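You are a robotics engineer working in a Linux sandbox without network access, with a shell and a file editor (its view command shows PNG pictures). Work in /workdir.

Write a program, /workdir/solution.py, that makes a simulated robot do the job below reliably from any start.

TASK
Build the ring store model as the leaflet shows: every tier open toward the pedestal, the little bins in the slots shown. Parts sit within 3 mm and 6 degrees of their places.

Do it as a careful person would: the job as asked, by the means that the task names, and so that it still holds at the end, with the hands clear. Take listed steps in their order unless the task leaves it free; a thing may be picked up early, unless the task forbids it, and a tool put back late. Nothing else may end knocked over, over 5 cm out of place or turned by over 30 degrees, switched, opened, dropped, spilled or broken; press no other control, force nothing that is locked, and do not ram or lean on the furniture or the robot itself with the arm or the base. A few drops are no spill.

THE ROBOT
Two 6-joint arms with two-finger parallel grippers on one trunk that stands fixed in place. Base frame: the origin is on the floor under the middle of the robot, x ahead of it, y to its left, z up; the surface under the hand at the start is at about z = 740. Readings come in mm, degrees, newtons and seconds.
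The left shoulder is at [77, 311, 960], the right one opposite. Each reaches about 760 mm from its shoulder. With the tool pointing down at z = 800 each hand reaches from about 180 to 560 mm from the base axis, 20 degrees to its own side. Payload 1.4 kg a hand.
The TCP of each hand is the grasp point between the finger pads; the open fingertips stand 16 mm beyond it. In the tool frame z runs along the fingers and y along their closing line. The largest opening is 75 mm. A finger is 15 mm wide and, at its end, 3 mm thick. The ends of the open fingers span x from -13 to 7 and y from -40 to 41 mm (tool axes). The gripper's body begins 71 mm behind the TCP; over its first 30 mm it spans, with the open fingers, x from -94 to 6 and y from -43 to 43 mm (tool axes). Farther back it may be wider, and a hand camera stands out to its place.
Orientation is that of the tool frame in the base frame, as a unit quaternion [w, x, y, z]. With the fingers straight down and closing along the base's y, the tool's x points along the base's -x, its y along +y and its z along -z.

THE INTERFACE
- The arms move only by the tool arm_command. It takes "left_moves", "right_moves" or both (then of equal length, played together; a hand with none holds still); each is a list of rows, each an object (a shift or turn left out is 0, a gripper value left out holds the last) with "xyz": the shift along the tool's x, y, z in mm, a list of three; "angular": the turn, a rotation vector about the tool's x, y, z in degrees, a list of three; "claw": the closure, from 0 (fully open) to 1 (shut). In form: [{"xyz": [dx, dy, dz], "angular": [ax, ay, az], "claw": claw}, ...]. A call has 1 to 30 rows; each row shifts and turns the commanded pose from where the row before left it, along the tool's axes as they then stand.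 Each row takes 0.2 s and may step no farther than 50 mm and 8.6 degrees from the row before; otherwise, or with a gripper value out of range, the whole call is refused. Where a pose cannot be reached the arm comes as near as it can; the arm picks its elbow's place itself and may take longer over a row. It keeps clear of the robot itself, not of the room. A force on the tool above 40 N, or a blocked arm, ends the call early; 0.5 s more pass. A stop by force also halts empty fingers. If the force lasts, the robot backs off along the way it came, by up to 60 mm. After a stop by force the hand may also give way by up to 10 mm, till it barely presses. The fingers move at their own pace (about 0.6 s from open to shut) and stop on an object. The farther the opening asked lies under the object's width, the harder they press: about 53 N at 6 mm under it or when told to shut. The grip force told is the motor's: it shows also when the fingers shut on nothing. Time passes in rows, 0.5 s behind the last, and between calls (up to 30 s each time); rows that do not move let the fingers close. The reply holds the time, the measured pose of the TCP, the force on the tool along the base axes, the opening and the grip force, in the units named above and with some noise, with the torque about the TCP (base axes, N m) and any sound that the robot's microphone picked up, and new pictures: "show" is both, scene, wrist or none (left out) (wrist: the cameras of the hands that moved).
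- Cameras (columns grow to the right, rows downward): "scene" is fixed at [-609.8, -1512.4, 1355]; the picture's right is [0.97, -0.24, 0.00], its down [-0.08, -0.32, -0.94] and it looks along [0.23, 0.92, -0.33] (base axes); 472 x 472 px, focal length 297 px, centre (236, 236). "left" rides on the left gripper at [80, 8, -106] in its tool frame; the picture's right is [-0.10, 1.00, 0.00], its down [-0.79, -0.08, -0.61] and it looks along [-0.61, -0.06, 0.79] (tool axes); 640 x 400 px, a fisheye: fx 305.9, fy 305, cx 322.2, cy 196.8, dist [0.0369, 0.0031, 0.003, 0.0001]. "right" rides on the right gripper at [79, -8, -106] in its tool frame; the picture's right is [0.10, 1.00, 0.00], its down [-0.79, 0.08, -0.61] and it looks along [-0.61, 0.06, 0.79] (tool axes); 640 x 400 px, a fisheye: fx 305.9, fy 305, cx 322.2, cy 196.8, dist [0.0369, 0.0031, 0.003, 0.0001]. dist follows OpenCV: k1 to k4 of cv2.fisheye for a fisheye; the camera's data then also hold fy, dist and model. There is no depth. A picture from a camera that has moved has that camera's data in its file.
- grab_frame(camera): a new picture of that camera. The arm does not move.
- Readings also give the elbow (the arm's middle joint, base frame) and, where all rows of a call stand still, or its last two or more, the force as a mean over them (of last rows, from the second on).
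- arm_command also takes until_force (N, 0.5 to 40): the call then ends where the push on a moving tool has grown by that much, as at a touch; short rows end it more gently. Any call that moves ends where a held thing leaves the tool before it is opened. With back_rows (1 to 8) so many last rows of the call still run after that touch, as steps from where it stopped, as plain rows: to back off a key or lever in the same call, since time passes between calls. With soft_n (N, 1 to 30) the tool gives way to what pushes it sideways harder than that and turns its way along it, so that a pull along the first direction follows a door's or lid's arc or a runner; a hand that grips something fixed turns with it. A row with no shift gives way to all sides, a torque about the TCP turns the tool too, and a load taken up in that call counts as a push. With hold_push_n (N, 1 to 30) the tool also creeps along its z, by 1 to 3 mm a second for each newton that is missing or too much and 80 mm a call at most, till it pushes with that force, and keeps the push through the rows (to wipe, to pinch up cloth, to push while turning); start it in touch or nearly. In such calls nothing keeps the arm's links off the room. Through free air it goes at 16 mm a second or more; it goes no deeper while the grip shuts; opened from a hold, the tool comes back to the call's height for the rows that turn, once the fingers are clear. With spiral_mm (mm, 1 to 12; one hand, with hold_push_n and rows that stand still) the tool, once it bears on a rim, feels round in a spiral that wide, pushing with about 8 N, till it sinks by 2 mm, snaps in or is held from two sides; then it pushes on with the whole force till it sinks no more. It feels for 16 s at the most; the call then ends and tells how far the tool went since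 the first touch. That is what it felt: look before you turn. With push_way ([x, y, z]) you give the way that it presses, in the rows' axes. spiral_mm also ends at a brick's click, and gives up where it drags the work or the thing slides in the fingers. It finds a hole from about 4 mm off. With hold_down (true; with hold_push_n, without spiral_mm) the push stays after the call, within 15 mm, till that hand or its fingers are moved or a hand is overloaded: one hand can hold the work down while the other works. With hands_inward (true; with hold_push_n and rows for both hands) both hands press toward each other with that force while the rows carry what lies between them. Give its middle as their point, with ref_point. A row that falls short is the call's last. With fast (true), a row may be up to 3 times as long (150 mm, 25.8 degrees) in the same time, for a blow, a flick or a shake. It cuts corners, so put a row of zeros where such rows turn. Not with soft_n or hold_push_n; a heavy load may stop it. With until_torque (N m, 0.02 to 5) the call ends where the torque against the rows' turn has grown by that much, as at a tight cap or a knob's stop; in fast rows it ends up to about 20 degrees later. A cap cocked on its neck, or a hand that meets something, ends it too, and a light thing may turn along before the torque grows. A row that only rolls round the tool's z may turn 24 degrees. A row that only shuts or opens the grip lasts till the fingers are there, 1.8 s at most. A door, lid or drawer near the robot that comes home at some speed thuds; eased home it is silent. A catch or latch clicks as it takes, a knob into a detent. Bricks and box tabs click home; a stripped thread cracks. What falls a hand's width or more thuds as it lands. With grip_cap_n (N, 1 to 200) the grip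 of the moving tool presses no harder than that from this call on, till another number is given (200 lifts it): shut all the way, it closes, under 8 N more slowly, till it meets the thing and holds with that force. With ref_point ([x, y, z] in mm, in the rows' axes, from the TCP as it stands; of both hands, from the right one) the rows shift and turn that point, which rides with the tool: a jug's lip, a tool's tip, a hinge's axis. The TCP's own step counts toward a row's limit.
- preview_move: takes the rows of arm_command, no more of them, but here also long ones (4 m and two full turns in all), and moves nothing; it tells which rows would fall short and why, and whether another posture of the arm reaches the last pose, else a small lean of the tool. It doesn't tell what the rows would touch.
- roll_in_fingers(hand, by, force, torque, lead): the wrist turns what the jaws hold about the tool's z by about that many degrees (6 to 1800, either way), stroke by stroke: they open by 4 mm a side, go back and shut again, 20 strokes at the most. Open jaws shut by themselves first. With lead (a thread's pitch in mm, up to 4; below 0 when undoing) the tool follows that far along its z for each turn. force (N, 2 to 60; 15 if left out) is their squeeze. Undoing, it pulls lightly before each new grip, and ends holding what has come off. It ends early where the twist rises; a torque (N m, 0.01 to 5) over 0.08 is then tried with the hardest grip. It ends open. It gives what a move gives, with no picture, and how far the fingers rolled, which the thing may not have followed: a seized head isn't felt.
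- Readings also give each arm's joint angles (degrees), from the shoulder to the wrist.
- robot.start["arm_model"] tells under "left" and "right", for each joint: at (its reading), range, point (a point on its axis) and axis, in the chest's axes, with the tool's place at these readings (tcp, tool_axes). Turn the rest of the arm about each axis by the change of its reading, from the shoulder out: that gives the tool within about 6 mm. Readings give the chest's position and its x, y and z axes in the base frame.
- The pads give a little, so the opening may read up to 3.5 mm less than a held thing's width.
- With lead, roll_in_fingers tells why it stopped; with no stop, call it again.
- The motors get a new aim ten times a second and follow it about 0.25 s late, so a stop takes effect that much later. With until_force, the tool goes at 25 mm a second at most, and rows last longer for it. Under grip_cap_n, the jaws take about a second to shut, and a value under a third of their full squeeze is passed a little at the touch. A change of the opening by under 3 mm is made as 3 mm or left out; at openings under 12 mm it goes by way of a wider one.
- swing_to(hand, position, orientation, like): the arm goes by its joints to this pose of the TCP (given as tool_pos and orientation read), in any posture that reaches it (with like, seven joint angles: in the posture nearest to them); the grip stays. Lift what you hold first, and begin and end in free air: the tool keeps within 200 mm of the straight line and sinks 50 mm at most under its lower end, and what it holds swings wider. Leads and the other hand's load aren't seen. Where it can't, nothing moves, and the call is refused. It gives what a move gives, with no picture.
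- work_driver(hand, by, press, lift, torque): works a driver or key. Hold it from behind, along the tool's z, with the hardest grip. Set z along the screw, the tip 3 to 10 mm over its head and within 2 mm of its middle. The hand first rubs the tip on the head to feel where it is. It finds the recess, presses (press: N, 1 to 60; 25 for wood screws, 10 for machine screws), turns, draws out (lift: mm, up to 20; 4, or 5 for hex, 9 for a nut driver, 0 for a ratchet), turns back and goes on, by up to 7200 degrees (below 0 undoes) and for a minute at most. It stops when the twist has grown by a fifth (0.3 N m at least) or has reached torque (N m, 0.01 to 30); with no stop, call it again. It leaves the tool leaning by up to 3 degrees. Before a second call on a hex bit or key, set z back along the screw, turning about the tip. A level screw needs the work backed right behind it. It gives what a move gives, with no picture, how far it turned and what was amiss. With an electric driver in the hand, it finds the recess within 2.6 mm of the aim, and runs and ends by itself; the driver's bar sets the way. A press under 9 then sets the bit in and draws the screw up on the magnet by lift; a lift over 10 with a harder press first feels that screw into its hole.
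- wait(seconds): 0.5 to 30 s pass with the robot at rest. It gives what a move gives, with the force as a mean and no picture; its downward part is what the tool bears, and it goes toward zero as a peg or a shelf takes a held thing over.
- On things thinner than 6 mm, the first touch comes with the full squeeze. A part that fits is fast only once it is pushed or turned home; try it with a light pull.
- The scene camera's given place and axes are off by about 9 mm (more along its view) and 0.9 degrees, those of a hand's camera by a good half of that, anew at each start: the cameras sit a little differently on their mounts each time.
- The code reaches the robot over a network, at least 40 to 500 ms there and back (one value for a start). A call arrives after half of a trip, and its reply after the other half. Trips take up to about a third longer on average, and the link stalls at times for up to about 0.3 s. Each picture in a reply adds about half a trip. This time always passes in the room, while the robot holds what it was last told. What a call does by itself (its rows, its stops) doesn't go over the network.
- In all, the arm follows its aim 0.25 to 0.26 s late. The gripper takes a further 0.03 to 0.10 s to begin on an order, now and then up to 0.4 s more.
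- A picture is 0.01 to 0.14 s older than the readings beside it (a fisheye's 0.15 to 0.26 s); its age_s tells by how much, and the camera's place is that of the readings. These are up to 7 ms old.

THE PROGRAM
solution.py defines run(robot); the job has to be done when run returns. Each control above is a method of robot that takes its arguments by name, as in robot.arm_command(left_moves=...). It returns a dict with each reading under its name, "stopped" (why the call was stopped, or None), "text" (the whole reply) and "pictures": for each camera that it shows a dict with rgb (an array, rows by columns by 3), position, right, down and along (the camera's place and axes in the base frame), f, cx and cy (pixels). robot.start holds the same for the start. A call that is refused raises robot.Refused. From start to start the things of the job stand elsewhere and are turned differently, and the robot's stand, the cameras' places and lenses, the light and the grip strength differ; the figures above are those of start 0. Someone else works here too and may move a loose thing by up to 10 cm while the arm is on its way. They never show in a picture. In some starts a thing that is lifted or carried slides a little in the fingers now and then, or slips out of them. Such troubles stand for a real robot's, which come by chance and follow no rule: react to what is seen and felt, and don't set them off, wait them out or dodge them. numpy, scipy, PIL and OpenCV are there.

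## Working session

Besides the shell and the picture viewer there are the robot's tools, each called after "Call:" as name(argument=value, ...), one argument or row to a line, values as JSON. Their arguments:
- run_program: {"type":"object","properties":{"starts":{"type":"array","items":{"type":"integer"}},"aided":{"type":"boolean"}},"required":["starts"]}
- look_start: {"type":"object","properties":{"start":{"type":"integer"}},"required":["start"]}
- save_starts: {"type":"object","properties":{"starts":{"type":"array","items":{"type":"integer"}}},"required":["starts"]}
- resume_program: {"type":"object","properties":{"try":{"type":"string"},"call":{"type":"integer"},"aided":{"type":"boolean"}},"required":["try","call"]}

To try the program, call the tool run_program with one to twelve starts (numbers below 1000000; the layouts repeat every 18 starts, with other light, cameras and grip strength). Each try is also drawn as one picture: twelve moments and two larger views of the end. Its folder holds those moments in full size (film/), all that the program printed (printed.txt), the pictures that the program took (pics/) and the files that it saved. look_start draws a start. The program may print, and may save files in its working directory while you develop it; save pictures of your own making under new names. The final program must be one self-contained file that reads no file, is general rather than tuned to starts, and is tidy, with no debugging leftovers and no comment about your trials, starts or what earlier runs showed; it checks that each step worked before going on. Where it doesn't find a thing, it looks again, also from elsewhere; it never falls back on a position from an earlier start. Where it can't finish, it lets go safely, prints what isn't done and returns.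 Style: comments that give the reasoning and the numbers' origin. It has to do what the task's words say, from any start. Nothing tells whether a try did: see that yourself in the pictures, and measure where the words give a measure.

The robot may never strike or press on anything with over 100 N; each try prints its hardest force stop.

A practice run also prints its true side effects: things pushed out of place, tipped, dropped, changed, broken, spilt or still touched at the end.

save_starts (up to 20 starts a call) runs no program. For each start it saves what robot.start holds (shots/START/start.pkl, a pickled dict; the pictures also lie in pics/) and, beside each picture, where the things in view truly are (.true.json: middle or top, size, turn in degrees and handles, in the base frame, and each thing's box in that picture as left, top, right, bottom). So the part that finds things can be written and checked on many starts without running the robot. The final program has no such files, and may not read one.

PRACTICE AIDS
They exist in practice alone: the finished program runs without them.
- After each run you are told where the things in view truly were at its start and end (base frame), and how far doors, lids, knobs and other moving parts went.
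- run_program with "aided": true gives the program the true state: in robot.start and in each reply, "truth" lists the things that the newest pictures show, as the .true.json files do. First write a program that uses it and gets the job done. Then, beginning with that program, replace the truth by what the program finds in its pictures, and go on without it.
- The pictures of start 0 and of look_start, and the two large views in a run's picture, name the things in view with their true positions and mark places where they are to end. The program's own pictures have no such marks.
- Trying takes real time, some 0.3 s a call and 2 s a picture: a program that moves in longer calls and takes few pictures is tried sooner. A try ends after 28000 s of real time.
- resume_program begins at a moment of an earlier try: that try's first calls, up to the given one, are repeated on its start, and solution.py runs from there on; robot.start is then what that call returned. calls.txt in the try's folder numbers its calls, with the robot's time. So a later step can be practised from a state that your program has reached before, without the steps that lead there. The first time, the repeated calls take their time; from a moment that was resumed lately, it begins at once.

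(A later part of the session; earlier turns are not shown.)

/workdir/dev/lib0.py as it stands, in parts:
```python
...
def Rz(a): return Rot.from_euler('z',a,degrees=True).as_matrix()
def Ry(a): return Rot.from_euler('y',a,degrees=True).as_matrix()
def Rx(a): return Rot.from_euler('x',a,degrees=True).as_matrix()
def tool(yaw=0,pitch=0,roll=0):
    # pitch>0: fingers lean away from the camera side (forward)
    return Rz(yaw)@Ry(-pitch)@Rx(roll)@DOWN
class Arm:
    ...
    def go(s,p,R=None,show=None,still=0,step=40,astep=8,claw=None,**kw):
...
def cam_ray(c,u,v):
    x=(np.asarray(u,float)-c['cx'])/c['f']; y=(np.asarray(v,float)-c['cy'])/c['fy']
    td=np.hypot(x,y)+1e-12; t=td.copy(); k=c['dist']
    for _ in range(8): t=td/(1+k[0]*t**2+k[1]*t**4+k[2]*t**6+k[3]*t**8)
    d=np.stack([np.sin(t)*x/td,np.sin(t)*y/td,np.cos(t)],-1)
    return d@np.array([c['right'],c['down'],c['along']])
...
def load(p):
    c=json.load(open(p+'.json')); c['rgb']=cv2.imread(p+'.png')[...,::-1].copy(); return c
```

View /workdir/pics/a.png

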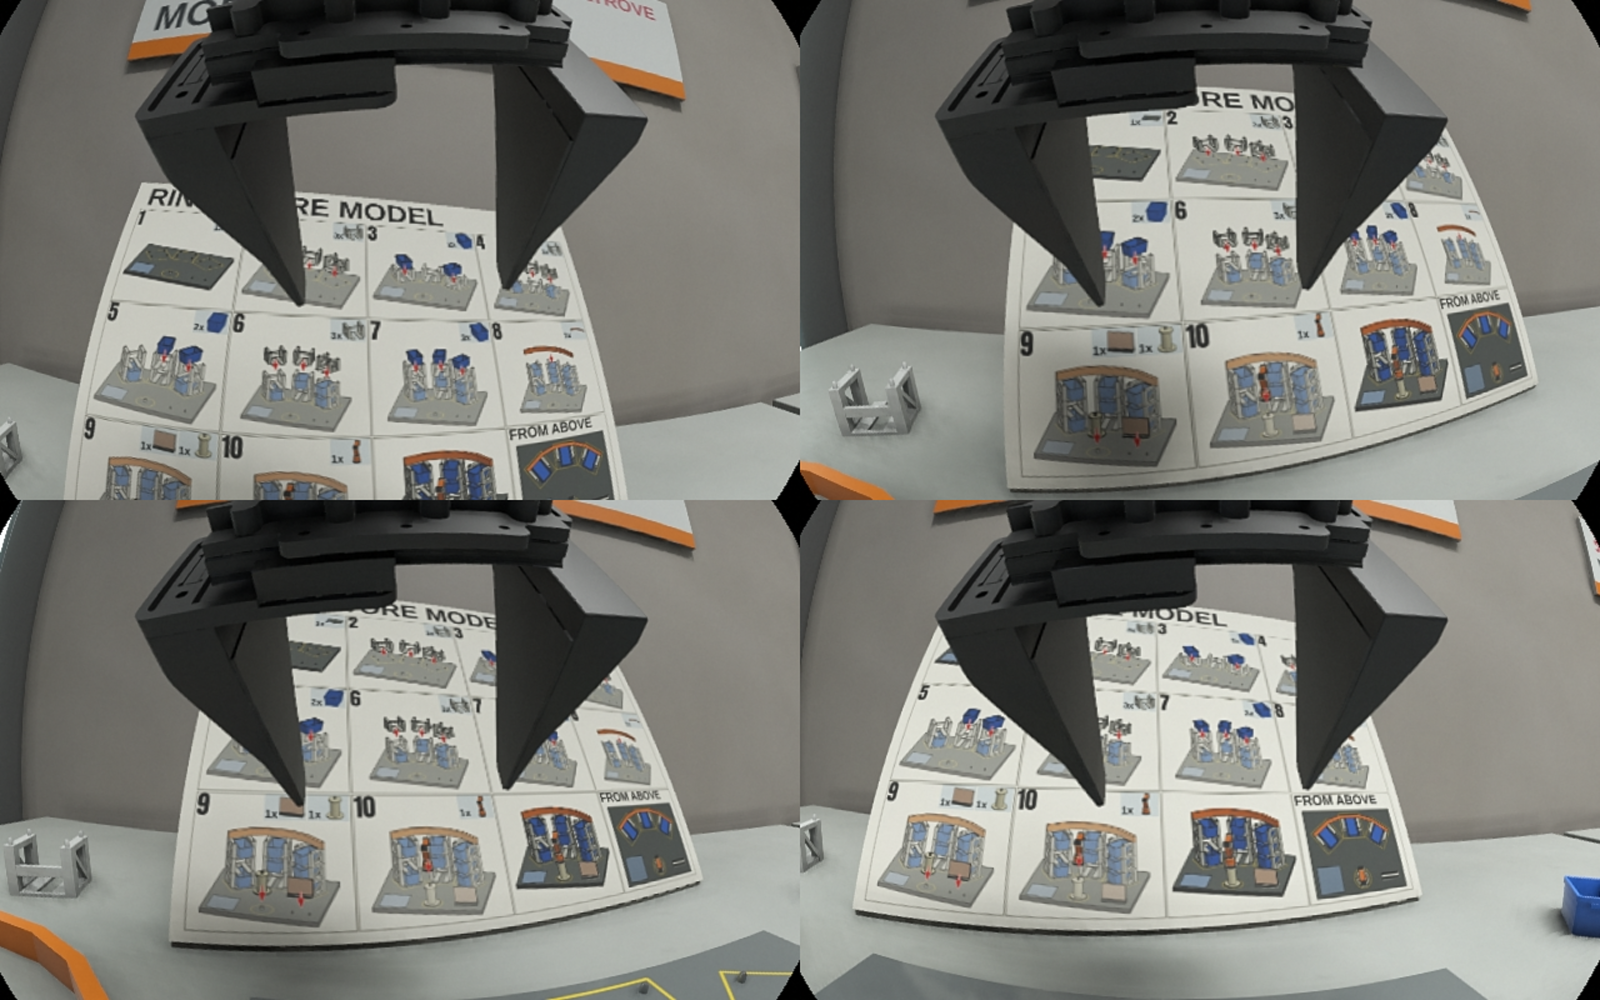

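```bash
cd /workdir; python3 - <<'E'
import sys; sys.path.insert(0,'dev')
from lib0 import *
def onz(c,u,v,z):
    d=cam_ray(c,u,v); p=np.array(c['position']); return np.round(p+d*(z-p[2])/d[2])
c=load('runs/004_start0/pics/014_left')
for u,v in [(55/1.25,415/1.25),(620/1.25,402/1.25),(340/1.25,428/1.25)]: print(onz(c,639-u,399-v,740))
c=load('shots/0/pics/000_right'); print(onz(c,502,168,750),onz(c,453,186,750),onz(c,350,97,755),onz(c,568,186,755))
c=load('shots/13/pics/000_right'); print('13 sign',onz(c,639-279,399-165,745),'ped',onz(c,639-341,399-193,742),'leaf',onz(c,639-390,399-131,742), 'bin 358,-253',onz(c,639-306,399-311,760))
c=load('shots/7/pics/000_right'); print('7 sign',onz(c,639-445,399-265,745),'ped',onz(c,639-413,399-338,742),'arm',onz(c,639-265,399-185,742),'leaf',onz(c,639-336,399-160,742))
c=load('shots/3/pics/000_right'); print('3 sign',onz(c,639-428,399-240,745),'ped',onz(c,639-578,399-308,742),'leaf',onz(c,639-361,399-158,742))
c=load('shots/3/pics/000_left'); print('3 arm',onz(c,639-562,399-322,742))
E
sed -i 's/^        print(s.h,.go.*/        if r["stopped"]: s.cp=s.p.copy(); s.cR=s.R.copy()\n&/' dev/lib0.py
cat >> dev/lib0.py <<'E'
CAM={'left':np.array([80,8,-106.]),'right':np.array([79,-8,-106.])}
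def view(A,P,yaw,pitch,dist,ang=22,roll=0,zmin=815):
    R=tool(yaw,pitch,roll); d=R@np.array([-np.sin(np.radians(ang)),0,np.cos(np.radians(ang))])
    p=np.array(P)-d*dist-R@CAM[A.h]
    while p[2]<zmin: p=p-d*2
    return A.go(p,R,still=3,show='wrist')
E
cat dev/lib0.py - > solution.py <<'E'
def run(robot):
    L=Arm(robot,'left'); R=Arm(robot,'right')
    L.go([300,350,1000],tool(0,0))
    R.go([400,-200,950],tool(0,30))
    n=np.array([-0.9,0,0.43]); up=np.array([0.43,0,0.9]); T=tool(0,50)
    for s,ys in [(45,[-190,-110,-20,70]),(130,[-190])]:
        for y in ys:
            P=np.array([610,y,740])+s*up
            cam=P+n*160
            r=R.go(cam-T@CAM['right'],T,still=2,show='wrist',until_force=15)
E
```

```text
[652. 280. 740.]
[629. -86. 740.]
[649.  77. 740.]
[ 408. -290.  750.] [ 445. -353.  750.] [ 340. -506.  755.] [ 419. -158.  755.]
13 sign [ 589. -172.  745.] ped [ 548. -266.  742.] leaf [ 696. -343.  742.] bin 358,-253 [ 374. -239.  760.]
7 sign [ 431. -334.  745.] ped [ 342. -291.  742.] arm [536. -95. 742.] leaf [ 595. -191.  742.]
3 sign [ 472. -296.  745.] ped [ 380. -509.  742.] leaf [ 610. -209.  742.]
3 arm [ 263. -206.  742.]
```

```bash
cd /workdir; cat dev/lib0.py - > solution.py <<'E'
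def run(robot):
    L=Arm(robot,'left'); R=Arm(robot,'right')
    L.go([300,400,1000],tool(0,0))
    R.go([400,-200,950],tool(0,30))
    n=np.array([-0.9,0,0.43]); up=np.array([0.43,0,0.9]); T=tool(0,50)
    for s,ys in [(50,[-165,-70,25,120])]:
        for y in ys:
            P=np.array([618,y,740])+s*up
            cam=P+n*160
            r=R.go(cam-T@CAM['right'],T,still=2,show='wrist',until_force=15)
    R.go([400,-200,950],tool(0,0))
    # sign
    for yaw,pitch in [(0,-10),(-50,20),(50,20),(0,30)]:
        view(R,[472,-296,760],yaw,pitch,140,zmin=835)
    R.go([350,-300,950],tool(0,0))
    for yaw,pitch in [(0,-15),(-50,25),(30,25)]:
        view(R,[380,-509,765],yaw,pitch,140,zmin=835)
    R.go([350,-300,950],tool(0,0))
    for yaw,pitch in [(0,-20),(70,15),(110,25),(-60,0)]:
        view(R,[263,-206,780],yaw,pitch,160,zmin=860)
    R.go([350,-400,1000],tool(0,0))
    for yaw,pitch in [(0,-20),(0,10),(-60,20),(60,20),(-100,30),(20,35)]:
        view(L,[467,280,762],yaw,pitch,120,zmin=815)
E
```

```text
(no output)
```

Call:
run_program(
  starts=[3],
)

```text
start 3: the program ran to its end; ended at 102 s after 27 calls; force stops 0; side effects: none; picture: runs/005_start3/film.png
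truly, at the start (base frame, mm): model base middle [445.0, -10.0, 751.0], turned -90.0 degrees; rack tier middle [274.0, 192.0, 762.0], turned -3.0 degrees; rack tier middle [277.0, 62.0, 762.0], turned -81.0 degrees; rack tier middle [289.0, 434.0, 762.0], turned 105.0 degrees; model bin middle [275.0, -49.0, 755.0], turned 60.0 degrees; model bin middle [598.0, -246.0, 755.0], turned -18.0 degrees; rack tier middle [305.0, 305.0, 762.0], turned 178.0 degrees; rack tier middle [365.0, 198.0, 762.0], turned 144.0 degrees; rack tier middle [372.0, 407.0, 762.0], turned -5.0 degrees; model bin middle [295.0, -347.0, 755.0], turned 83.0 degrees; model bin middle [441.0, -361.0, 755.0], turned 70.0 degrees; rack tier middle [685.0, 313.0, 762.0], turned 143.0 degrees; rack tier middle [467.0, 280.0, 762.0], turned 65.0 degrees; rack tier middle [471.0, 431.0, 762.0], turned 53.0 degrees; model bin middle [365.0, -230.0, 755.0], turned 61.0 degrees; model bin middle [595.0, -163.0, 755.0], turned -166.0 degrees
truly, at the end (base frame, mm): model base middle [445.0, -10.0, 751.0], turned -90.0 degrees; rack tier middle [277.0, 62.0, 762.0], turned -81.0 degrees; rack tier middle [289.0, 434.0, 762.0], turned 105.0 degrees; model bin middle [275.0, -49.0, 755.0], turned 60.0 degrees; model bin middle [598.0, -246.0, 755.0], turned -18.0 degrees; rack tier middle [305.0, 305.0, 762.0], turned 178.0 degrees; rack tier middle [365.0, 198.0, 762.0], turned 144.0 degrees; rack tier middle [372.0, 407.0, 762.0], turned -5.0 degrees; model bin middle [295.0, -347.0, 755.0], turned 83.0 degrees; model bin middle [441.0, -361.0, 755.0], turned 70.0 degrees; rack tier middle [685.0, 313.0, 762.0], turned 143.0 degrees; rack tier middle [467.0, 280.0, 762.0], turned 65.0 degrees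; rack tier middle [471.0, 431.0, 762.0], turned 53.0 degrees; model bin middle [365.0, -230.0, 755.0], turned 61.0 degrees; model bin middle [595.0, -163.0, 755.0], turned -166.0 degrees; model bin middle [527.0, -383.0, 755.0], turned -92.0 degrees
 -0.3] f [-5.4  1.9 -1.5] q [-13.7  14.6   0.   94.   67.2  89.  -13.3] w 75.1 None t 47.6
right go [ 405.  -501.   836.7] err [ -0.1 -65.4  10.1] rot [-0.7 -3.1 -0.8] f [-8.1  4.4 -0.1] q [-32.2  65.2   0.   38.   86.7  96.7 -30.7] w 75.1 None t 49.8
right go [ 368.8 -483.2  836. ] err [ -4.5 -63.4   1.2] rot [ 0.7 -0.7  1.1] f [ 5.  -2.9 -1.5] q [-38.7  21.3   0.  114.1  19.9  93.4   9.8] w 75.1 None t 53.2
right go [ 352.7 -515.5  836. ] err [ -6.3 -65.4   7.2] rot [-0.7 -1.4 -0.2] f [-2.7  6.5  0.5] q [-48.9  29.8   0.   98.2  45.4  65.  -77.5] w 75.1 None t 57.0
right go [ 350 -300  950] err [ -4.4 -65.9  -2.6] rot [ 1.3 -2.1  2.6] f [-1.5  1.1 -3.4] q [-11.8  12.6   0.   97.7  68.   88.4 -14.4] w 75.1 None t 59.6
right go [ 293.7 -198.   861.2] err [ -4.4 -67.1   8.8] rot [-0.3 -1.8  0.8] f [-0.9 -0.9  1.8] q [  6.6  23.4   0.  108.1  66.6  88.6   5.6] w 75.1 None t 62.0
right go [ 249.  -221.1  861. ] err [ -5.7 -67.8   3.4] rot [-0.7 -1.1 -0.1] f [4.6 0.9 1.3] q [  4.1 -17.6   0.  145.1  45.2  77.2 -65.1] w 75.1 None t 65.8
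right go [ 268.2 -243.7  860.5] err [-11.9 -64.5   0.3] rot [-2.1 -0.9 -4.4] f [-3.   3.2 -1.5] q [  -8.8   -5.6    0.   137.4   57.8   69.3 -116.2] w 75.1 None t 68.2
right go [ 271.6 -204.9  861.3] err [ -8.9 -63.7   1.1] rot [-0.5 -1.3 -3.2] f [-3.3 -0.3 -1.2] q [ -1.6  -5.4   0.  137.4  46.7  90.5  61.6] w 75.1 None t 74.5
right go [ 350 -400 1000] err [-16.  -64.4   8.3] rot [-2.2 -2.9 -5.7] f [-4.7  2.8 -2.9] q [-27.6  16.6   0.   78.7  81.2  90.7 -21.9] w 75.1 None t 77.3
left go [499.6 272.  816.9] err [-44.6  32.2  43. ] rot [ 0.  -5.7 -0.5] f [-9.7  0.3 -1.7] q [-0.4 58.4  0.  49.1 86.7 90.3 -0.8] w 75.1 None t 79.6
left go [474.1 272.  815.7] err [-48.4  31.9  34.8] rot [ 0.3 -3.4 -0.3] f [5.2 0.  0.2] q [ -0.4  23.3   0.  105.8  37.3  90.2  -0.7] w 75.1 None t 82.2
left go [458.9 278.  816.1] err [-41.9  28.9  33.2] rot [ 0.6 -4.6  0.5] f [ 5.2 -0.6 -1.2] q [ -3.1  16.9   0.  115.6  33.5  72.7 -61.3] w 75.1 None t 85.7
left go [472.8 274.  816.1] err [-47.9  30.3  39.9] rot [-0.3 -5.4 -0.3] f [-6.   1.7 -0.9] q [  1.4  17.    0.  113.9  33.7 107.3  59.7] w 75.1 None t 90.5
left go [461.4 294.4 816.1] err [-47.4  24.6  40.3] rot [-0.5 -5.1  0.6] f [-6.5 -2.1  0.3] q [ -10.6   24.9    0.   103.2   58.3   60.6 -113. ] w 75.1 None t 96.5
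left go [451.3 265.8 815.8] err [-45.5  29.3  34.4] rot [-0.  -4.8 -0.3] f [-0.2  2.3 -1.3] q [5.000e+00 3.500e+00 0.000e+00 1.391e+02 1.000e-01 1.041e+02 2.040e+01] w 75.1 None t 101.5
```

```bash
cd /workdir; head -14 runs/005_start3/printed.txt | cut -c1-220; python3 -c "
import cv2,numpy as np,glob
fs=sorted(glob.glob('runs/005_start3/pics/*_right.png'))[1:]
print(len(fs))
ims=[cv2.imread(fs[i])[::-1,::-1][150:400,120:520] for i in (0,1,2,3)]
cv2.imwrite('pics/a.png',cv2.resize(np.vstack([np.hstack(ims[:2]),np.hstack(ims[2:])]),None,fx=2,fy=2,interpolation=cv2.INTER_CUBIC))
"
```

```text
left go [ 300  400 1000] err [-1.6 -0.9 -1.4] rot [0.6 0.1 1.9] f [-3.9 -2.3 -3.5] q [-19.3   6.    0.   94.1  79.9  90.6 -17.3] w 75.1 None t 2.2
right go [ 400 -200  950] err [-2.3  4.7 -2.9] rot [0.6 1.6 0.1] f [5.5 2.7 2.2] q [ 19.1   2.6   0.  111.1  39.   98.4  17.1] w 75.1 None t 4.2
right go [ 627.5 -157.   846.2] err [-6.8  3.6 -0.4] rot [0.5 0.7 0.3] f [-8.3 -2.3  0.8] q [ 17.3  44.3   0.   85.9   1.8 102.4  11.6] w 75.1 None t 15.7
right go [627.5 -62.  846.2] err [ 0.3 -1.7  7.6] rot [ 0.5 -0.9  0.5] f [-10.1  -5.    0.6] q [ 26.7  52.    0.   70.2   9.8 109.7  17.5] w 75.1 None t 21.1
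right go [627.5  33.  846.2] err [ 0.2 -1.1 11.3] rot [ 0.6 -0.8  0.5] f [-13.7  -9.9  -0.6] q [ 35.2  68.9   0.   36.3  29.4 115.7  24. ] w 75.1 None t 26.5
right go [627.5 128.  846.2] err [  4.5 -77.2  23.8] rot [ 1.9 -2.4  0.6] f [-1.4 -1.1  2.7] q [ 36.4  78.    0.   16.2  38.9 116.5  25. ] w 75.1 None t 28.3
right go [ 400 -200  950] err [  6.3 -81.9  -6.9] rot [-0.7 -1.1 -1.4] f [6.6 0.2 1.6] q [ 2.8 25.6  0.  81.3 71.9 90.7  4.2] w 75.1 None t 31.8
right go [ 490.2 -288.   835.6] err [  3.8 -79.2   2.5] rot [-0.  -1.7 -0.6] f [3.5 0.3 1.4] q [-7.7 67.7  0.  33.8 86.6 91.  -7. ] w 75.1 None t 34.3
right go [ 463.1 -273.   836. ] err [ -2.5 -80.6  -6.4] rot [0.7 1.3 0.6] f [ 6.6 -1.   0.2] q [ -6.3  30.7   0.   99.9  35.9 103.   41.5] w 75.1 None t 37.8
right go [ 450.9 -308.7  836. ] err [ -3.7 -79.7   1.1] rot [-0.5 -0.4 -0.4] f [-6.8  3.3  0. ] q [-14.7  29.3   0.  100.1  41.2  72.5 -63. ] w 75.1 None t 42.3
right go [ 429.5 -288.   835.8] err [ -1.7 -81.3  -5. ] rot [0.7 1.2 0.7] f [ 5.6 -1.6 -0.9] q [-12.4  16.8   0.  123.4  11.8  83.3 -11.2] w 75.1 None t 45.5
right go [ 350 -300  950] err [ 11.9 -81.2   1.5] rot [ 0.  -4.4 -0.3] f [-5.4  1.9 -1.5] q [-13.7  14.6   0.   94.   67.2  89.  -13.3] w 75.1 None t 47.6
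right go [ 405.  -501.   836.7] err [ -0.1 -65.4  10.1] rot [-0.7 -3.1 -0.8] f [-8.1  4.4 -0.1] q [-32.2  65.2   0.   38.   86.7  96.7 -30.7] w 75.1 None t 49.8
right go [ 368.8 -483.2  836. ] err [ -4.5 -63.4   1.2] rot [ 0.7 -0.7  1.1] f [ 5.  -2.9 -1.5] q [-38.7  21.3   0.  114.1  19.9  93.4   9.8] w 75.1 None t 53.2
15
```

View /workdir/pics/a.png

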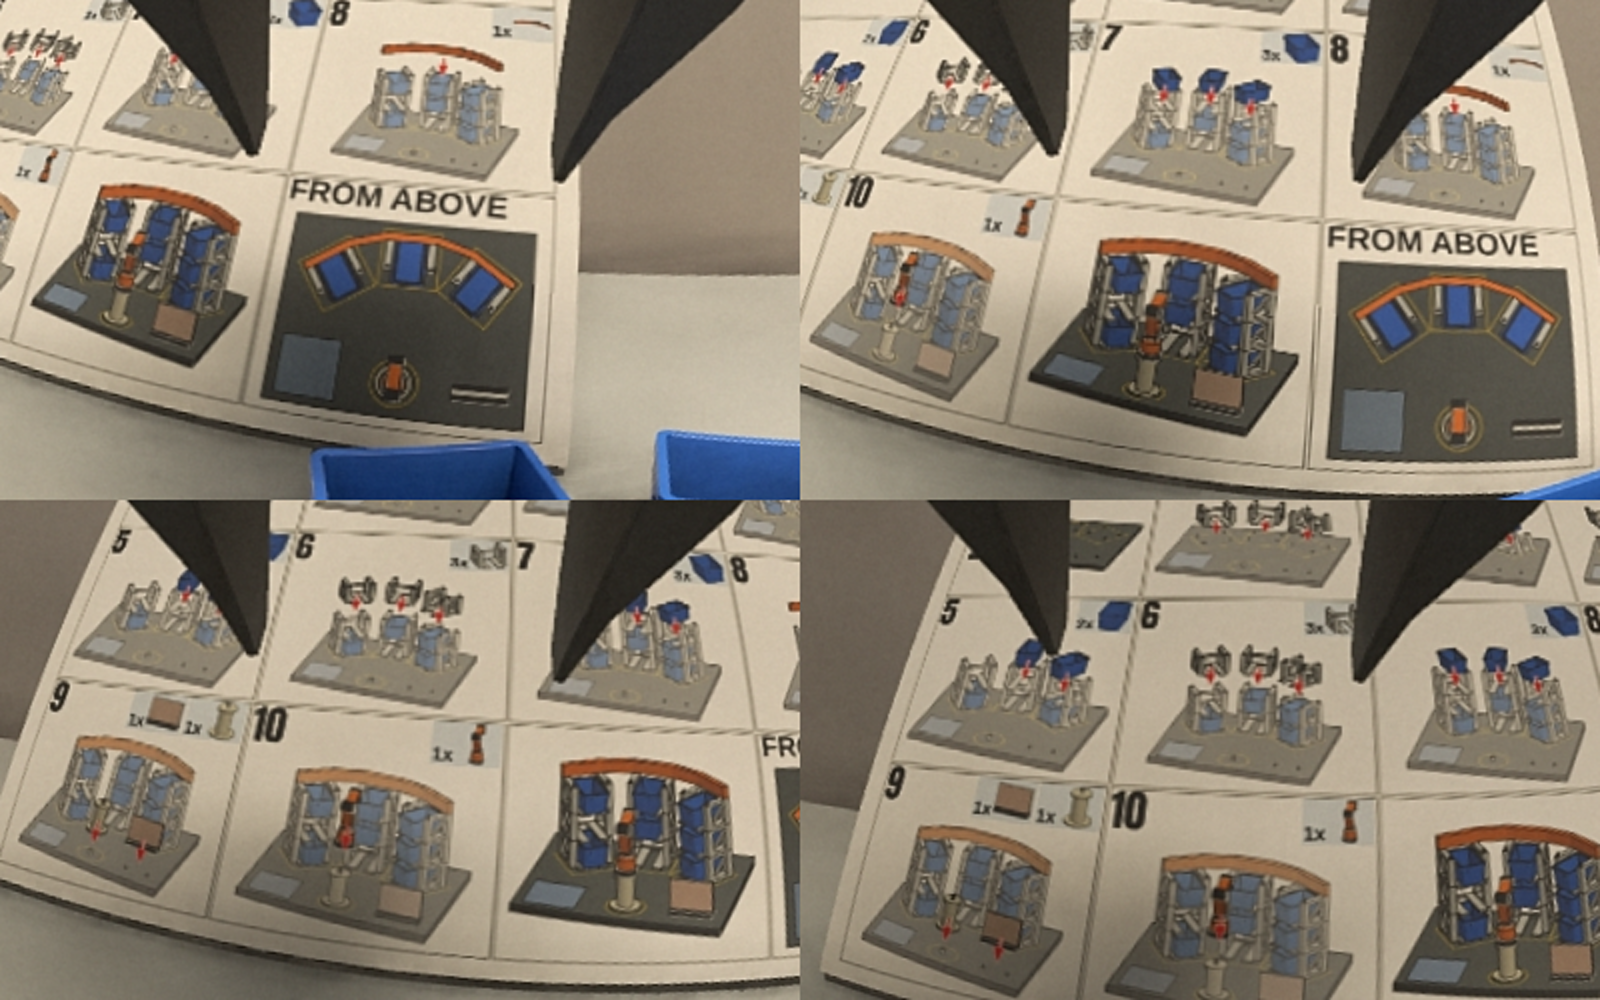

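```bash
cd /workdir; python3 -c "
import cv2,numpy as np,glob
fs=sorted(glob.glob('runs/005_start3/pics/*_right.png'))[5:]
print(fs)
ims=[cv2.imread(f)[::-1,::-1][130:400,40:440] for f in fs]+[np.zeros((270,400,3),np.uint8)]
cv2.imwrite('pics/a.png',np.vstack([np.hstack(ims[i:i+4]) for i in (0,4,8)]))
fs=sorted(glob.glob('runs/005_start3/pics/*_left.png'))[1:]
ims=[cv2.imread(f)[::-1,::-1][100:400,120:520] for f in fs]
cv2.imwrite('pics/b.png',cv2.resize(np.vstack([np.hstack(ims[i:i+3]) for i in (0,3)]),None,fx=1.5,fy=1.5,interpolation=cv2.INTER_CUBIC))
"
```

```text
['runs/005_start3/pics/012_right.png', 'runs/005_start3/pics/013_right.png', 'runs/005_start3/pics/015_right.png', 'runs/005_start3/pics/016_right.png', 'runs/005_start3/pics/019_right.png', 'runs/005_start3/pics/020_right.png', 'runs/005_start3/pics/022_right.png', 'runs/005_start3/pics/025_right.png', 'runs/005_start3/pics/026_right.png', 'runs/005_start3/pics/028_right.png', 'runs/005_start3/pics/029_right.png']
```

View /workdir/pics/a.png

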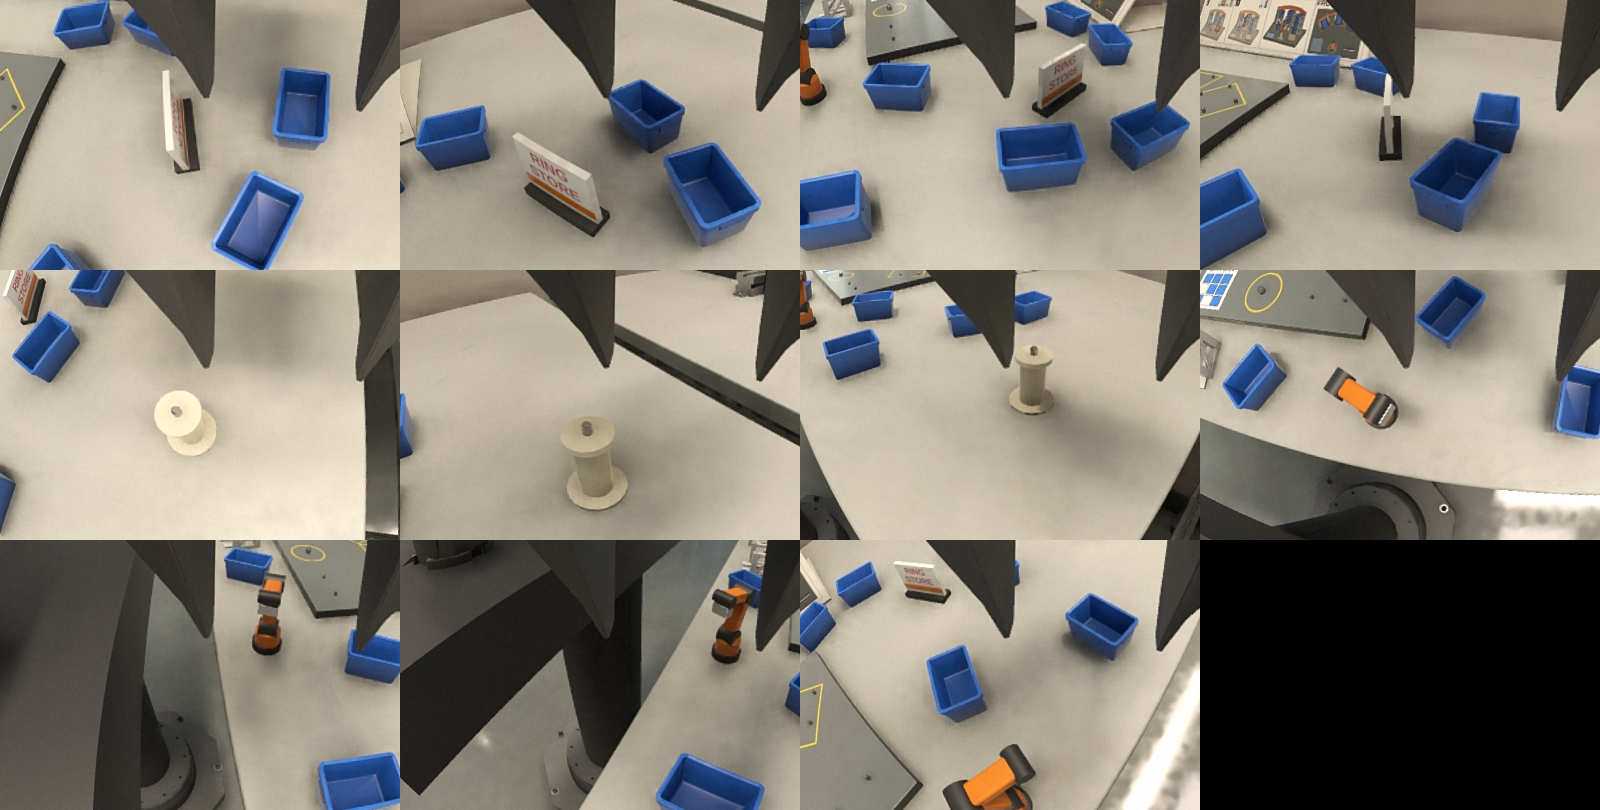

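View /workdir/pics/b.png

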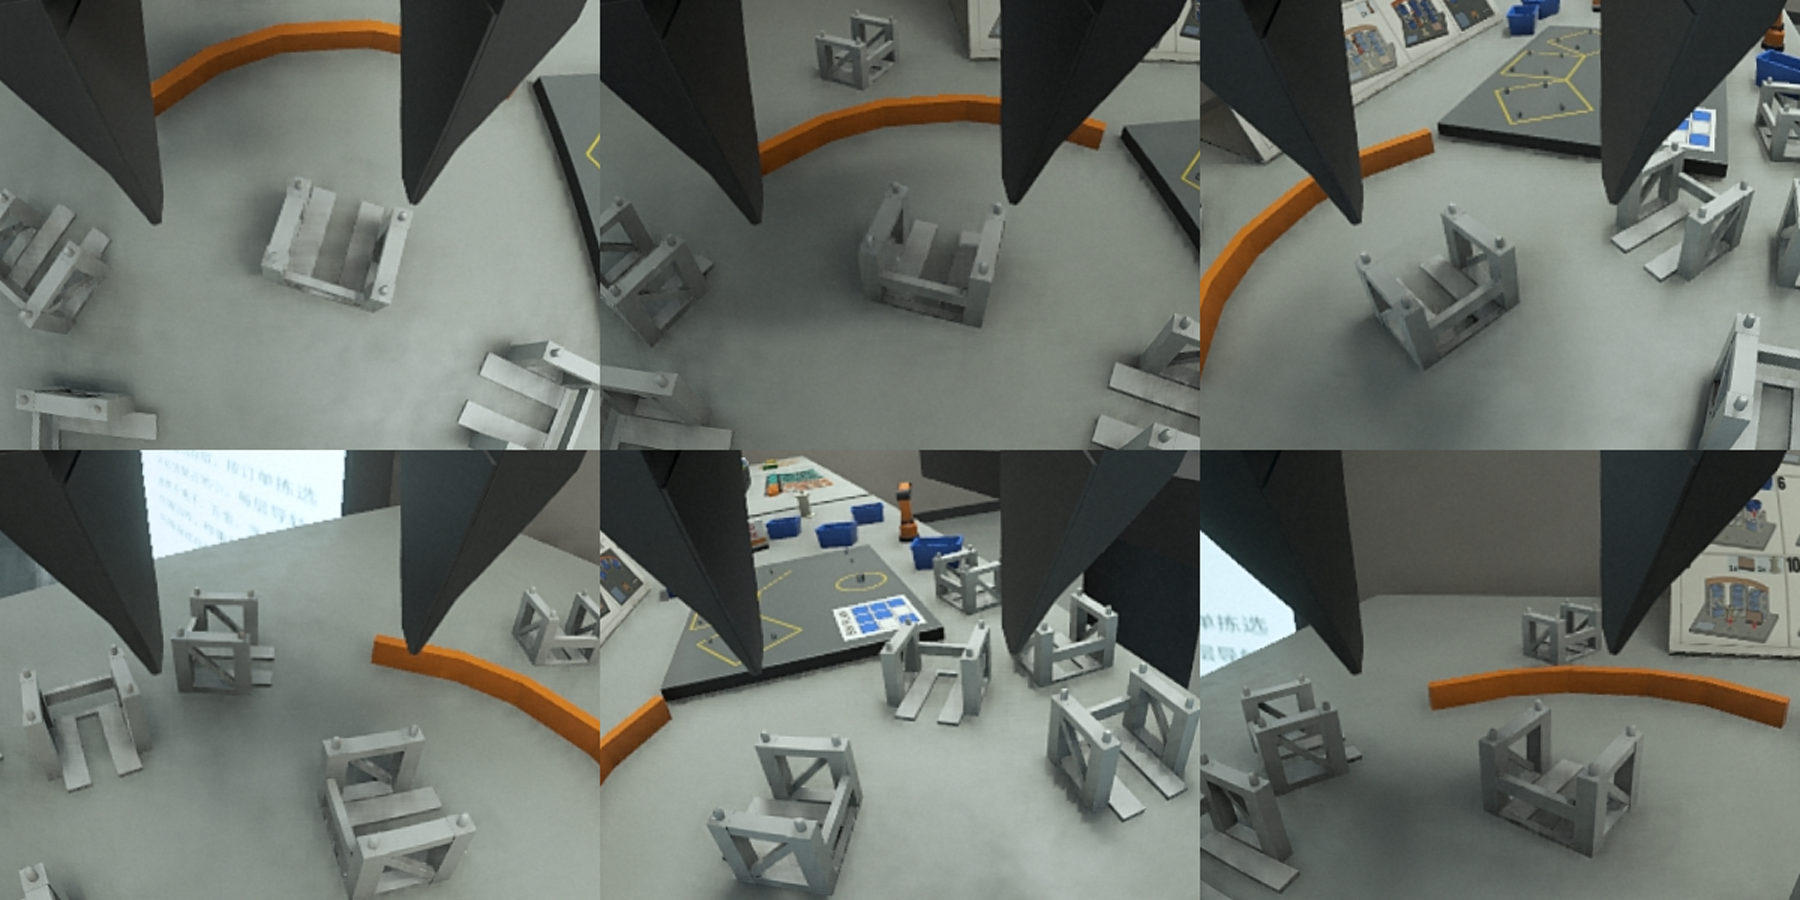

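```bash
cd /workdir; which gcc cc g++ clang; python3 -V; pip list 2>/dev/null | head -40
python3 - <<'E'
import sys; sys.path.insert(0,'dev')
from lib0 import *
np.set_printoptions(precision=2,suppress=True,linewidth=150)
# zero configuration of each start's arm model
for s in (0,1,5,11):
  d=pickle.load(open(f'shots/{s}/start.pkl','rb'))
  for h in ('left','right'):
    m=d['arm_model'][h]; P=np.array(m['point']);A=np.array(m['axis']);at=np.array(m['at'])
    tcp=np.array(m['tcp']);T=np.array(m['tool_axes']).T
    goal=np.array([0,0,0,90,0,90,0.])
    for j in range(7):
        if j==2: continue
        Rj=Rot.from_rotvec(A[j]/np.linalg.norm(A[j])*(goal[j]-at[j]),degrees=True).as_matrix()
        P[j+1:]=(P[j+1:]-P[j])@Rj.T+P[j]; A[j+1:]=A[j+1:]@Rj.T; tcp=Rj@(tcp-P[j])+P[j]; T=Rj@T
    if s==0: print(h,'\n',np.hstack([P,A]),'\n',T)
    print(s,h,tcp,P[3],P[4],P[5],Rot.from_matrix(T).as_rotvec(degrees=True))
E
```

```text
Python 3.13.15
left 
 [[ 60.   300.   -40.9    0.     0.    -1.  ]
 [ 80.   299.96   0.     0.     1.     0.  ]
 [ 80.   299.96   0.     0.     0.     0.  ]
 [ 79.98 299.94 263.97   0.     1.     0.  ]
 [325.05 299.98 323.97   0.     1.     0.  ]
 [398.98 299.96 363.43   0.     0.     1.  ]
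 [434.35 299.99 323.9   -1.     0.     0.  ]] 
 [[-0.  0.  1.]
 [-0.  1. -0.]
 [-1. -0. -0.]]
0 left [565.26 300.04 279.88] [ 79.98 299.94 263.97] [325.05 299.98 323.97] [398.98 299.96 363.43] [ 0.   90.   -0.01]
right 
 [[  60.   -300.    -40.9     0.      0.      1.  ]
 [  79.96 -299.95    0.      0.      1.      0.  ]
 [  79.96 -299.95    0.      0.      0.      0.  ]
 [  79.96 -299.95  263.99    0.      1.      0.  ]
 [ 324.98 -299.96  323.98    0.      1.      0.  ]
 [ 398.97 -300.01  363.45   -0.     -0.     -1.  ]
 [ 434.29 -300.05  324.03    1.     -0.     -0.  ]] 
 [[-0.  0.  1.]
 [-0.  1. -0.]
 [-1. -0. -0.]]
0 right [ 565.21 -300.03  280.05] [  79.96 -299.95  263.99] [ 324.98 -299.96  323.98] [ 398.97 -300.01  363.45] [ 0.   90.   -0.01]
1 left [565.37 299.96 279.88] [ 80.01 299.92 264.03] [325.07 299.98 323.98] [399.11 299.96 363.43] [ 0.   90.01 -0.01]
1 right [ 565.27 -300.    279.93] [  80.   -299.92  263.99] [ 324.97 -299.96  323.95] [ 398.95 -299.96  363.51] [ 0. 90.  0.]
5 left [565.26 300.02 280.03] [ 80.   299.97 263.98] [324.99 300.01 323.96] [398.94 300.01 363.47] [ 0.   90.   -0.01]
5 right [ 565.32 -299.97  279.99] [  80.02 -299.99  264.  ] [ 325.   -300.01  324.  ] [ 399.05 -299.96  363.51] [ 0.01 90.    0.  ]
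11 left [565.3  299.96 280.02] [ 80.03 299.99 263.98] [324.98 300.   324.  ] [398.96 299.99 363.46] [-0. 90. -0.]
11 right [ 565.22 -299.97  280.03] [  80.   -299.99  264.03] [ 324.98 -299.94  323.96] [ 398.92 -300.    363.44] [-0. 90.  0.]which: no gcc in (/usr/local/sbin:/usr/local/bin:/usr/sbin:/usr/bin:/sbin:/bin)
which: no cc in (/usr/local/sbin:/usr/local/bin:/usr/sbin:/usr/bin:/sbin:/bin)
which: no g++ in (/usr/local/sbin:/usr/local/bin:/usr/sbin:/usr/bin:/sbin:/bin)
which: no clang in (/usr/local/sbin:/usr/local/bin:/usr/sbin:/usr/bin:/sbin:/bin)
```

```bash
cd /workdir; cat >> dev/lib0.py <<'E'
SIDE={'left':1,'right':-1}
QLO=np.array([-148,-88,2,-88,2,-118.]); QHI=np.array([173,118,175,88,178,118.])
FORE=np.hypot(245,60); FA=np.degrees(np.arctan2(60,245))
def fk(h,q):
    s=SIDE[h]; A=Rz(-s*q[0]); p=np.array([60,300*s,960.])+A@[20,0,0]
    A=A@Ry(q[1]); p=p+A@[0,0,264]; A=A@Ry(q[2]-90); p=p+A@[245,0,60]
    A=A@Ry(q[3]); p=p+A@[74,0,0]; A=A@Rz(s*(q[4]-90))@Rx(-s*q[5])@Ry(90)
    return p+A@[44,0,166.3],A
def ik(h,p,R):
    s=SIDE[h]; W=p-R@[44,0,166.3]-[60,300*s,960.]
    a=np.degrees(np.arctan2(W[1],W[0])); M=Rz(-a)@R@Ry(-90)
    z=M[:,0]; t=np.degrees(np.arctan2(-z[2],z[0])); b=np.degrees(np.arcsin(np.clip(z[1],-1,1)))
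    N=Rz(-b)@Ry(-t)@M; c=np.degrees(np.arctan2(N[2,1],N[1,1]))
    r=np.hypot(W[0],W[1])-20-74*np.cos(np.radians(t)); hh=W[2]+74*np.sin(np.radians(t)); d=np.hypot(r,hh)
    k=(264**2+FORE**2-d*d)/(2*264*FORE)
    if abs(k)>1: return None
    e=np.degrees(np.arccos(k)); g=np.degrees(np.arccos((264**2+d*d-FORE**2)/(2*264*d)))
    q2=90-np.degrees(np.arctan2(hh,r))-g; q4=180-e+FA
    return np.array([-s*a,q2,q4,t-q2-q4+90,90+s*b,-s*c])
def ok(h,p,R,m=4):
    q=ik(h,np.array(p,float),R)
    return q is not None and (q>QLO+m).all() and (q<QHI-m).all() and q[2]>FA+20
E
python3 - <<'E'
import sys; sys.path.insert(0,'dev')
from lib0 import *
np.set_printoptions(precision=2,suppress=True,linewidth=150)
for s in (0,5):
  d=pickle.load(open(f'shots/{s}/start.pkl','rb'))
  for h in ('left','right'):
    q=np.delete(d['arm_model'][h]['at'],2); p,R=fk(h,q); print(p,d[h+'_tool_pos'],q,ik(h,p,R))
print(ik('right',np.array([627.5-6.8,-157+3.6,845.8]),tool(0,50)))
for s in range(0,18,3):
  d=pickle.load(open(f'shots/{s}/start.pkl','rb'))
  for h in ('left','right'):
    c=d['pictures'][h]; R=np.array(d['arm_model'][h]['tool_axes']).T
    print(h,R.T@(c['position']-d[h+'_tool_pos']),(np.array([c['right'],c['down'],c['along']])@R).ravel()*100,c['f'],c['fy'],c['cx'],c['cy'],c['dist']*100)
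E
cat dev/lib0.py - > solution.py <<'E'
def run(robot):
    rng=np.random.default_rng(0); log=[]
    A={h:Arm(robot,h) for h in SIDE}
    def rec(a,r,tag):
        log.append(dict(h=a.h,tag=tag,cp=a.cp.copy(),cR=a.cR.copy(),r={k:v for k,v in r.items() if k!='pictures'},pic=r['pictures'].get(a.h)))
    def path_ok(a,p,R):
        rv=Rot.from_matrix(a.cR.T@R).as_rotvec()
        return all(ok(a.h,a.cp+(p-a.cp)*t,a.cR@Rot.from_rotvec(rv*t).as_matrix(),3) for t in np.linspace(0.1,1,10))
    for h,s in SIDE.items(): A[h].go([280,380*s,980],tool(0,10))
    for h,s in SIDE.items():
        a=A[h]; n=0
        while n<22:
            R=tool(rng.uniform(-120,120),rng.uniform(-15,35),rng.uniform(-15,15)); P=np.array([445,-10,755])+rng.uniform(-40,40,3)*[1,1,0]
            d=R@np.array([-np.sin(0.33),0,np.cos(0.33)]); p=P-d*rng.uniform(220,330)-R@CAM[h]
            if p[2]<865 or p[0]>560 or not path_ok(a,p,R): continue
            r=a.go(p,R,still=3,show='wrist'); rec(a,r,'pose'); n+=1
        a.go([350,100*s,950],tool(-20*s,20))
        if h=='left':
            p0=np.array([450,30,850.]); a.go(p0,tool(-10,15),still=3)
            for ax in range(3):
                for st in [2,2,2,2,2,2,-2,-2,-2,-2,-2,-2,-2,-2,-2,-2,2,2,2,2]:
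                    r=a.go(a.cp+np.eye(3)[ax]*st,still=2,show='wrist' if ax==1 else None); rec(a,r,f'step{ax}')
            a.go([350,100*s,950],tool(-20*s,20))
        a.go([280,380*s,980],tool(0,10))
    pickle.dump(log,open('log.pkl','wb'))
E
```

```text
[333.25 511.68 957.95] [333.3, 511.6, 957.9] [-33.48  23.87  80.59  74.91  90.7  -32.73] [-33.48  23.87  80.59  74.91  90.7  -32.73]
[ 315.   -534.09  957.55] [314.9, -534.1, 957.4] [-37.83  23.28  81.5   74.38  90.67 -37.12] [-37.83  23.28  81.5   74.38  90.67 -37.12]
[272.67   6.6  958.31] [272.7, 6.6, 958.2] [49.06 26.18 77.1  76.35 90.43 48.3 ] [49.06 26.18 77.1  76.35 90.43 48.3 ]
[ 325.32 -427.11  956.01] [325.2, -426.9, 955.9] [-22.49  13.78  94.53  71.62  89.87 -21.79] [-22.49  13.78  94.53  71.62  89.87 -21.79]
[ 17.62  44.14  86.53   0.69 103.41  11.54]
left [  79.65    7.46 -106.21] [ -9.89  99.51   0.01 -78.72  -7.82 -61.18 -60.88  -6.06  79.11] 305.9 305.0 322.2 196.8 [3.69 0.31 0.3  0.01]
right [  79.04   -7.65 -107.44] [  9.6   99.54   0.   -78.74   7.6  -61.18 -60.9    5.87  79.09] 305.9 305.0 322.2 196.8 [3.69 0.31 0.3  0.01]
left [  79.2     8.39 -106.18] [ -9.69  99.53  -0.04 -78.69  -7.67 -61.24 -60.95  -5.9   79.07] 305.9 305.0 322.2 196.8 [3.69 0.31 0.3  0.01]
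right [  79.51   -8.16 -107.41] [  9.83  99.51  -0.04 -78.69   7.74 -61.22 -60.92   6.04  79.06] 305.9 305.0 322.2 196.8 [3.69 0.31 0.3  0.01]
left [  79.79    7.91 -106.17] [ -9.72  99.52   0.09 -78.65  -7.62 -61.28 -60.99  -6.03  79.02] 305.9 305.0 322.2 196.8 [3.69 0.31 0.3  0.01]
right [  79.16   -8.01 -107.39] [  9.79  99.53   0.13 -78.66   7.82 -61.25 -60.97   5.88  79.05] 305.9 305.0 322.2 196.8 [3.69 0.31 0.3  0.01]
left [  79.66    7.91 -105.77] [ -9.67  99.54   0.02 -78.62  -7.63 -61.35 -61.05  -5.95  78.98] 305.9 305.0 322.2 196.8 [3.69 0.31 0.3  0.01]
right [  79.     -7.82 -107.29] [  9.79  99.52   0.03 -78.58   7.76 -61.36 -61.07   5.98  78.96] 305.9 305.0 322.2 196.8 [3.69 0.31 0.3  0.01]
left [  79.27    7.64 -106.1 ] [ -9.94  99.5    0.15 -78.74  -7.78 -61.15 -60.85  -6.2   79.11] 305.9 305.0 322.2 196.8 [3.69 0.31 0.3  0.01]
right [  79.93   -8.02 -107.64] [  9.54  99.54   0.1  -78.78   7.62 -61.12 -60.86   5.76  79.14] 305.9 305.0 322.2 196.8 [3.69 0.31 0.3  0.01]
left [  78.98    8.36 -106.17] [ -9.89  99.52  -0.03 -78.53  -7.82 -61.41 -61.11  -6.05  78.91] 305.9 305.0 322.2 196.8 [3.69 0.31 0.3  0.01]
right [  79.92   -8.36 -107.71] [  9.62  99.53  -0.   -78.58   7.59 -61.38 -61.09   5.91  78.95] 305.9 305.0 322.2 196.8 [3.69 0.31 0.3  0.01]
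```

Call:
run_program(
  starts=[3],
)

```text
start 3: the program ran to its end; ended at 274 s after 112 calls; force stops 0; side effects: none; picture: runs/006_start3/film.png
truly, at the start (base frame, mm): model base middle [445.0, -10.0, 751.0], turned -90.0 degrees; rack tier middle [274.0, 192.0, 762.0], turned -3.0 degrees; rack tier middle [277.0, 62.0, 762.0], turned -81.0 degrees; rack tier middle [289.0, 434.0, 762.0], turned 105.0 degrees; model bin middle [275.0, -49.0, 755.0], turned 60.0 degrees; model bin middle [598.0, -246.0, 755.0], turned -18.0 degrees; rack tier middle [305.0, 305.0, 762.0], turned 178.0 degrees; rack tier middle [365.0, 198.0, 762.0], turned 144.0 degrees; rack tier middle [372.0, 407.0, 762.0], turned -5.0 degrees; model bin middle [295.0, -347.0, 755.0], turned 83.0 degrees; model bin middle [441.0, -361.0, 755.0], turned 70.0 degrees; rack tier middle [685.0, 313.0, 762.0], turned 143.0 degrees; rack tier middle [467.0, 280.0, 762.0], turned 65.0 degrees; rack tier middle [471.0, 431.0, 762.0], turned 53.0 degrees; model bin middle [365.0, -230.0, 755.0], turned 61.0 degrees; model bin middle [595.0, -163.0, 755.0], turned -166.0 degrees
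truly, at the end (base frame, mm): model base middle [445.0, -10.0, 751.0], turned -90.0 degrees; rack tier middle [274.0, 192.0, 762.0], turned -3.0 degrees; rack tier middle [277.0, 62.0, 762.0], turned -81.0 degrees; rack tier middle [289.0, 434.0, 762.0], turned 105.0 degrees; model bin middle [275.0, -49.0, 755.0], turned 60.0 degrees; model bin middle [598.0, -246.0, 755.0], turned -18.0 degrees; rack tier middle [305.0, 305.0, 762.0], turned 178.0 degrees; rack tier middle [365.0, 198.0, 762.0], turned 144.0 degrees; rack tier middle [372.0, 407.0, 762.0], turned -5.0 degrees; model bin middle [295.0, -347.0, 755.0], turned 83.0 degrees; model bin middle [441.0, -361.0, 755.0], turned 70.0 degrees; rack tier middle [685.0, 313.0, 762.0], turned 143.0 degrees; rack tier middle [467.0, 280.0, 762.0], turned 65.0 degrees; rack tier middle [471.0, 431.0, 762.0], turned 53.0 degrees; model bin middle [365.0, -230.0, 755.0], turned 61.0 degrees; model bin middle [595.0, -163.0, 755.0], turned -166.0 degrees
q [29.4 44.9  0.  59.5 73.2 82.1 37.6] w 75.1 None t 215.2
right go [435.7 -74.  900.2] err [ 1.4 -0.4 -5.3] rot [-0.7  0.1 -0.5] f [7.7 3.9 2.7] q [ 29.4  46.3   0.   58.2  76.2  73.2 -61.7] w 75.1 None t 219.6
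right go [390.6   4.6 868.9] err [ 1.2  2.  -6.8] rot [0.1 0.7 0.6] f [ 6.4  4.2 -0.8] q [38.6 31.5  0.  92.4 42.2 93.8 86.7] w 75.1 None t 225.0
right go [357.7  12.3 909.8] err [-1.6 -0.2 -9.3] rot [-0.3  1.3 -0.9] f [4.9 8.  0.5] q [ 57.6  42.3   0.   68.9  68.3 107.6 -51.2] w 75.1 None t 231.0
right go [ 422.7 -114.4  881.5] err [ 0.9 -3.7 -5.8] rot [-1.3  0.7  0.3] f [ 7.3  1.7 -0.2] q [ 20.   27.1   0.   95.7  42.6  64.8 -36.8] w 75.1 None t 234.6
right go [435.4 -63.3 890.8] err [-3.1 -0.2  3.4] rot [ 1.  -0.1 -0.3] f [-5.9 -4.3 -1.8] q [ 33.   29.7   0.   86.4  46.8  80.1 -48.6] w 75.1 None t 237.2
right go [400.1 -17.5 954.8] err [-0.3 -2.   4.3] rot [ 0.8 -0.6  0.3] f [-8.5 -6.2 -4. ] q [34.6 39.5  0.  56.1 75.  84.5 30.3] w 75.1 None t 241.1
right go [329.4  60.2 880.4] err [-5.7 -0.3 -0.3] rot [0.7 0.9 0.7] f [-3.3 -7.5 -2.1] q [ 60.8  39.    0.   75.8  61.  123.1  79.1] w 75.1 None t 244.1
right go [444.9  17.4 934.9] err [-0.7 -3.3  5.7] rot [-0.1 -1.2  0.3] f [-10.2  -6.6  -3.6] q [33.6 44.1  0.  53.6 73.1 88.3 91.6] w 75.1 None t 247.3
right go [378.3  -4.8 952.9] err [-2.9  0.1  0.7] rot [0.2 0.8 0.7] f [4.  2.4 3.1] q [38.7 23.3  0.  83.3 60.9 93.8 92.3] w 75.1 None t 249.5
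right go [333.8 -29.7 891.4] err [-2.5  0.5 -7. ] rot [-0.2  1.8 -0.2] f [ 2.9  3.2 -0.2] q [ 50.2  11.6   0.  117.1  26.3 114.3  56.1] w 75.1 None t 252.7
right go [402.5  -1.  899.3] err [-2.6 -1.2  3.7] rot [ 1.2  0.1 -0.8] f [-6.  -8.9 -2.4] q [ 51.2  47.9   0.   57.8  75.6 103.7 -66.3] w 75.1 None t 257.9
right go [413.3 -13.9 875.3] err [-1.9 -2.6 -9.9] rot [-1.5  1.1  0.6] f [ 5.1  4.6 -0.5] q [ 39.9  41.4   0.   73.2  56.9  81.  -51.5] w 75.1 None t 260.7
right go [378.3 -11.6 939.7] err [ 0.  -2.1  0.9] rot [1.  0.2 0.5] f [-4.4 -5.  -1.6] q [ 42.5  39.3   0.   59.7  76.4 102.4  47.3] w 75.1 None t 265.1
right go [406.5 -28.2 887.7] err [-1.3  0.3  3.4] rot [ 0.  -0.7 -0.3] f [-7.5 -3.3 -1.8] q [ 35.7  44.5   0.   62.5  67.8  77.  -25. ] w 75.1 None t 268.7
right go [ 350 -100  950] err [ 0.   0.7 -1.7] rot [0.3 1.1 2.3] f [4.4 2.5 1.5] q [ 34.8   9.9   0.  100.8  50.4  93.4  12. ] w 75.1 None t 271.1
right go [ 280 -380  980] err [-0.5 -1.2 -3.6] rot [-0.8 -0.4 -1.7] f [-4.6  2.  -2.8] q [-18.8  -8.6   0.  112.4  66.   87.7 -17. ] w 75.1 None t 273.7
```

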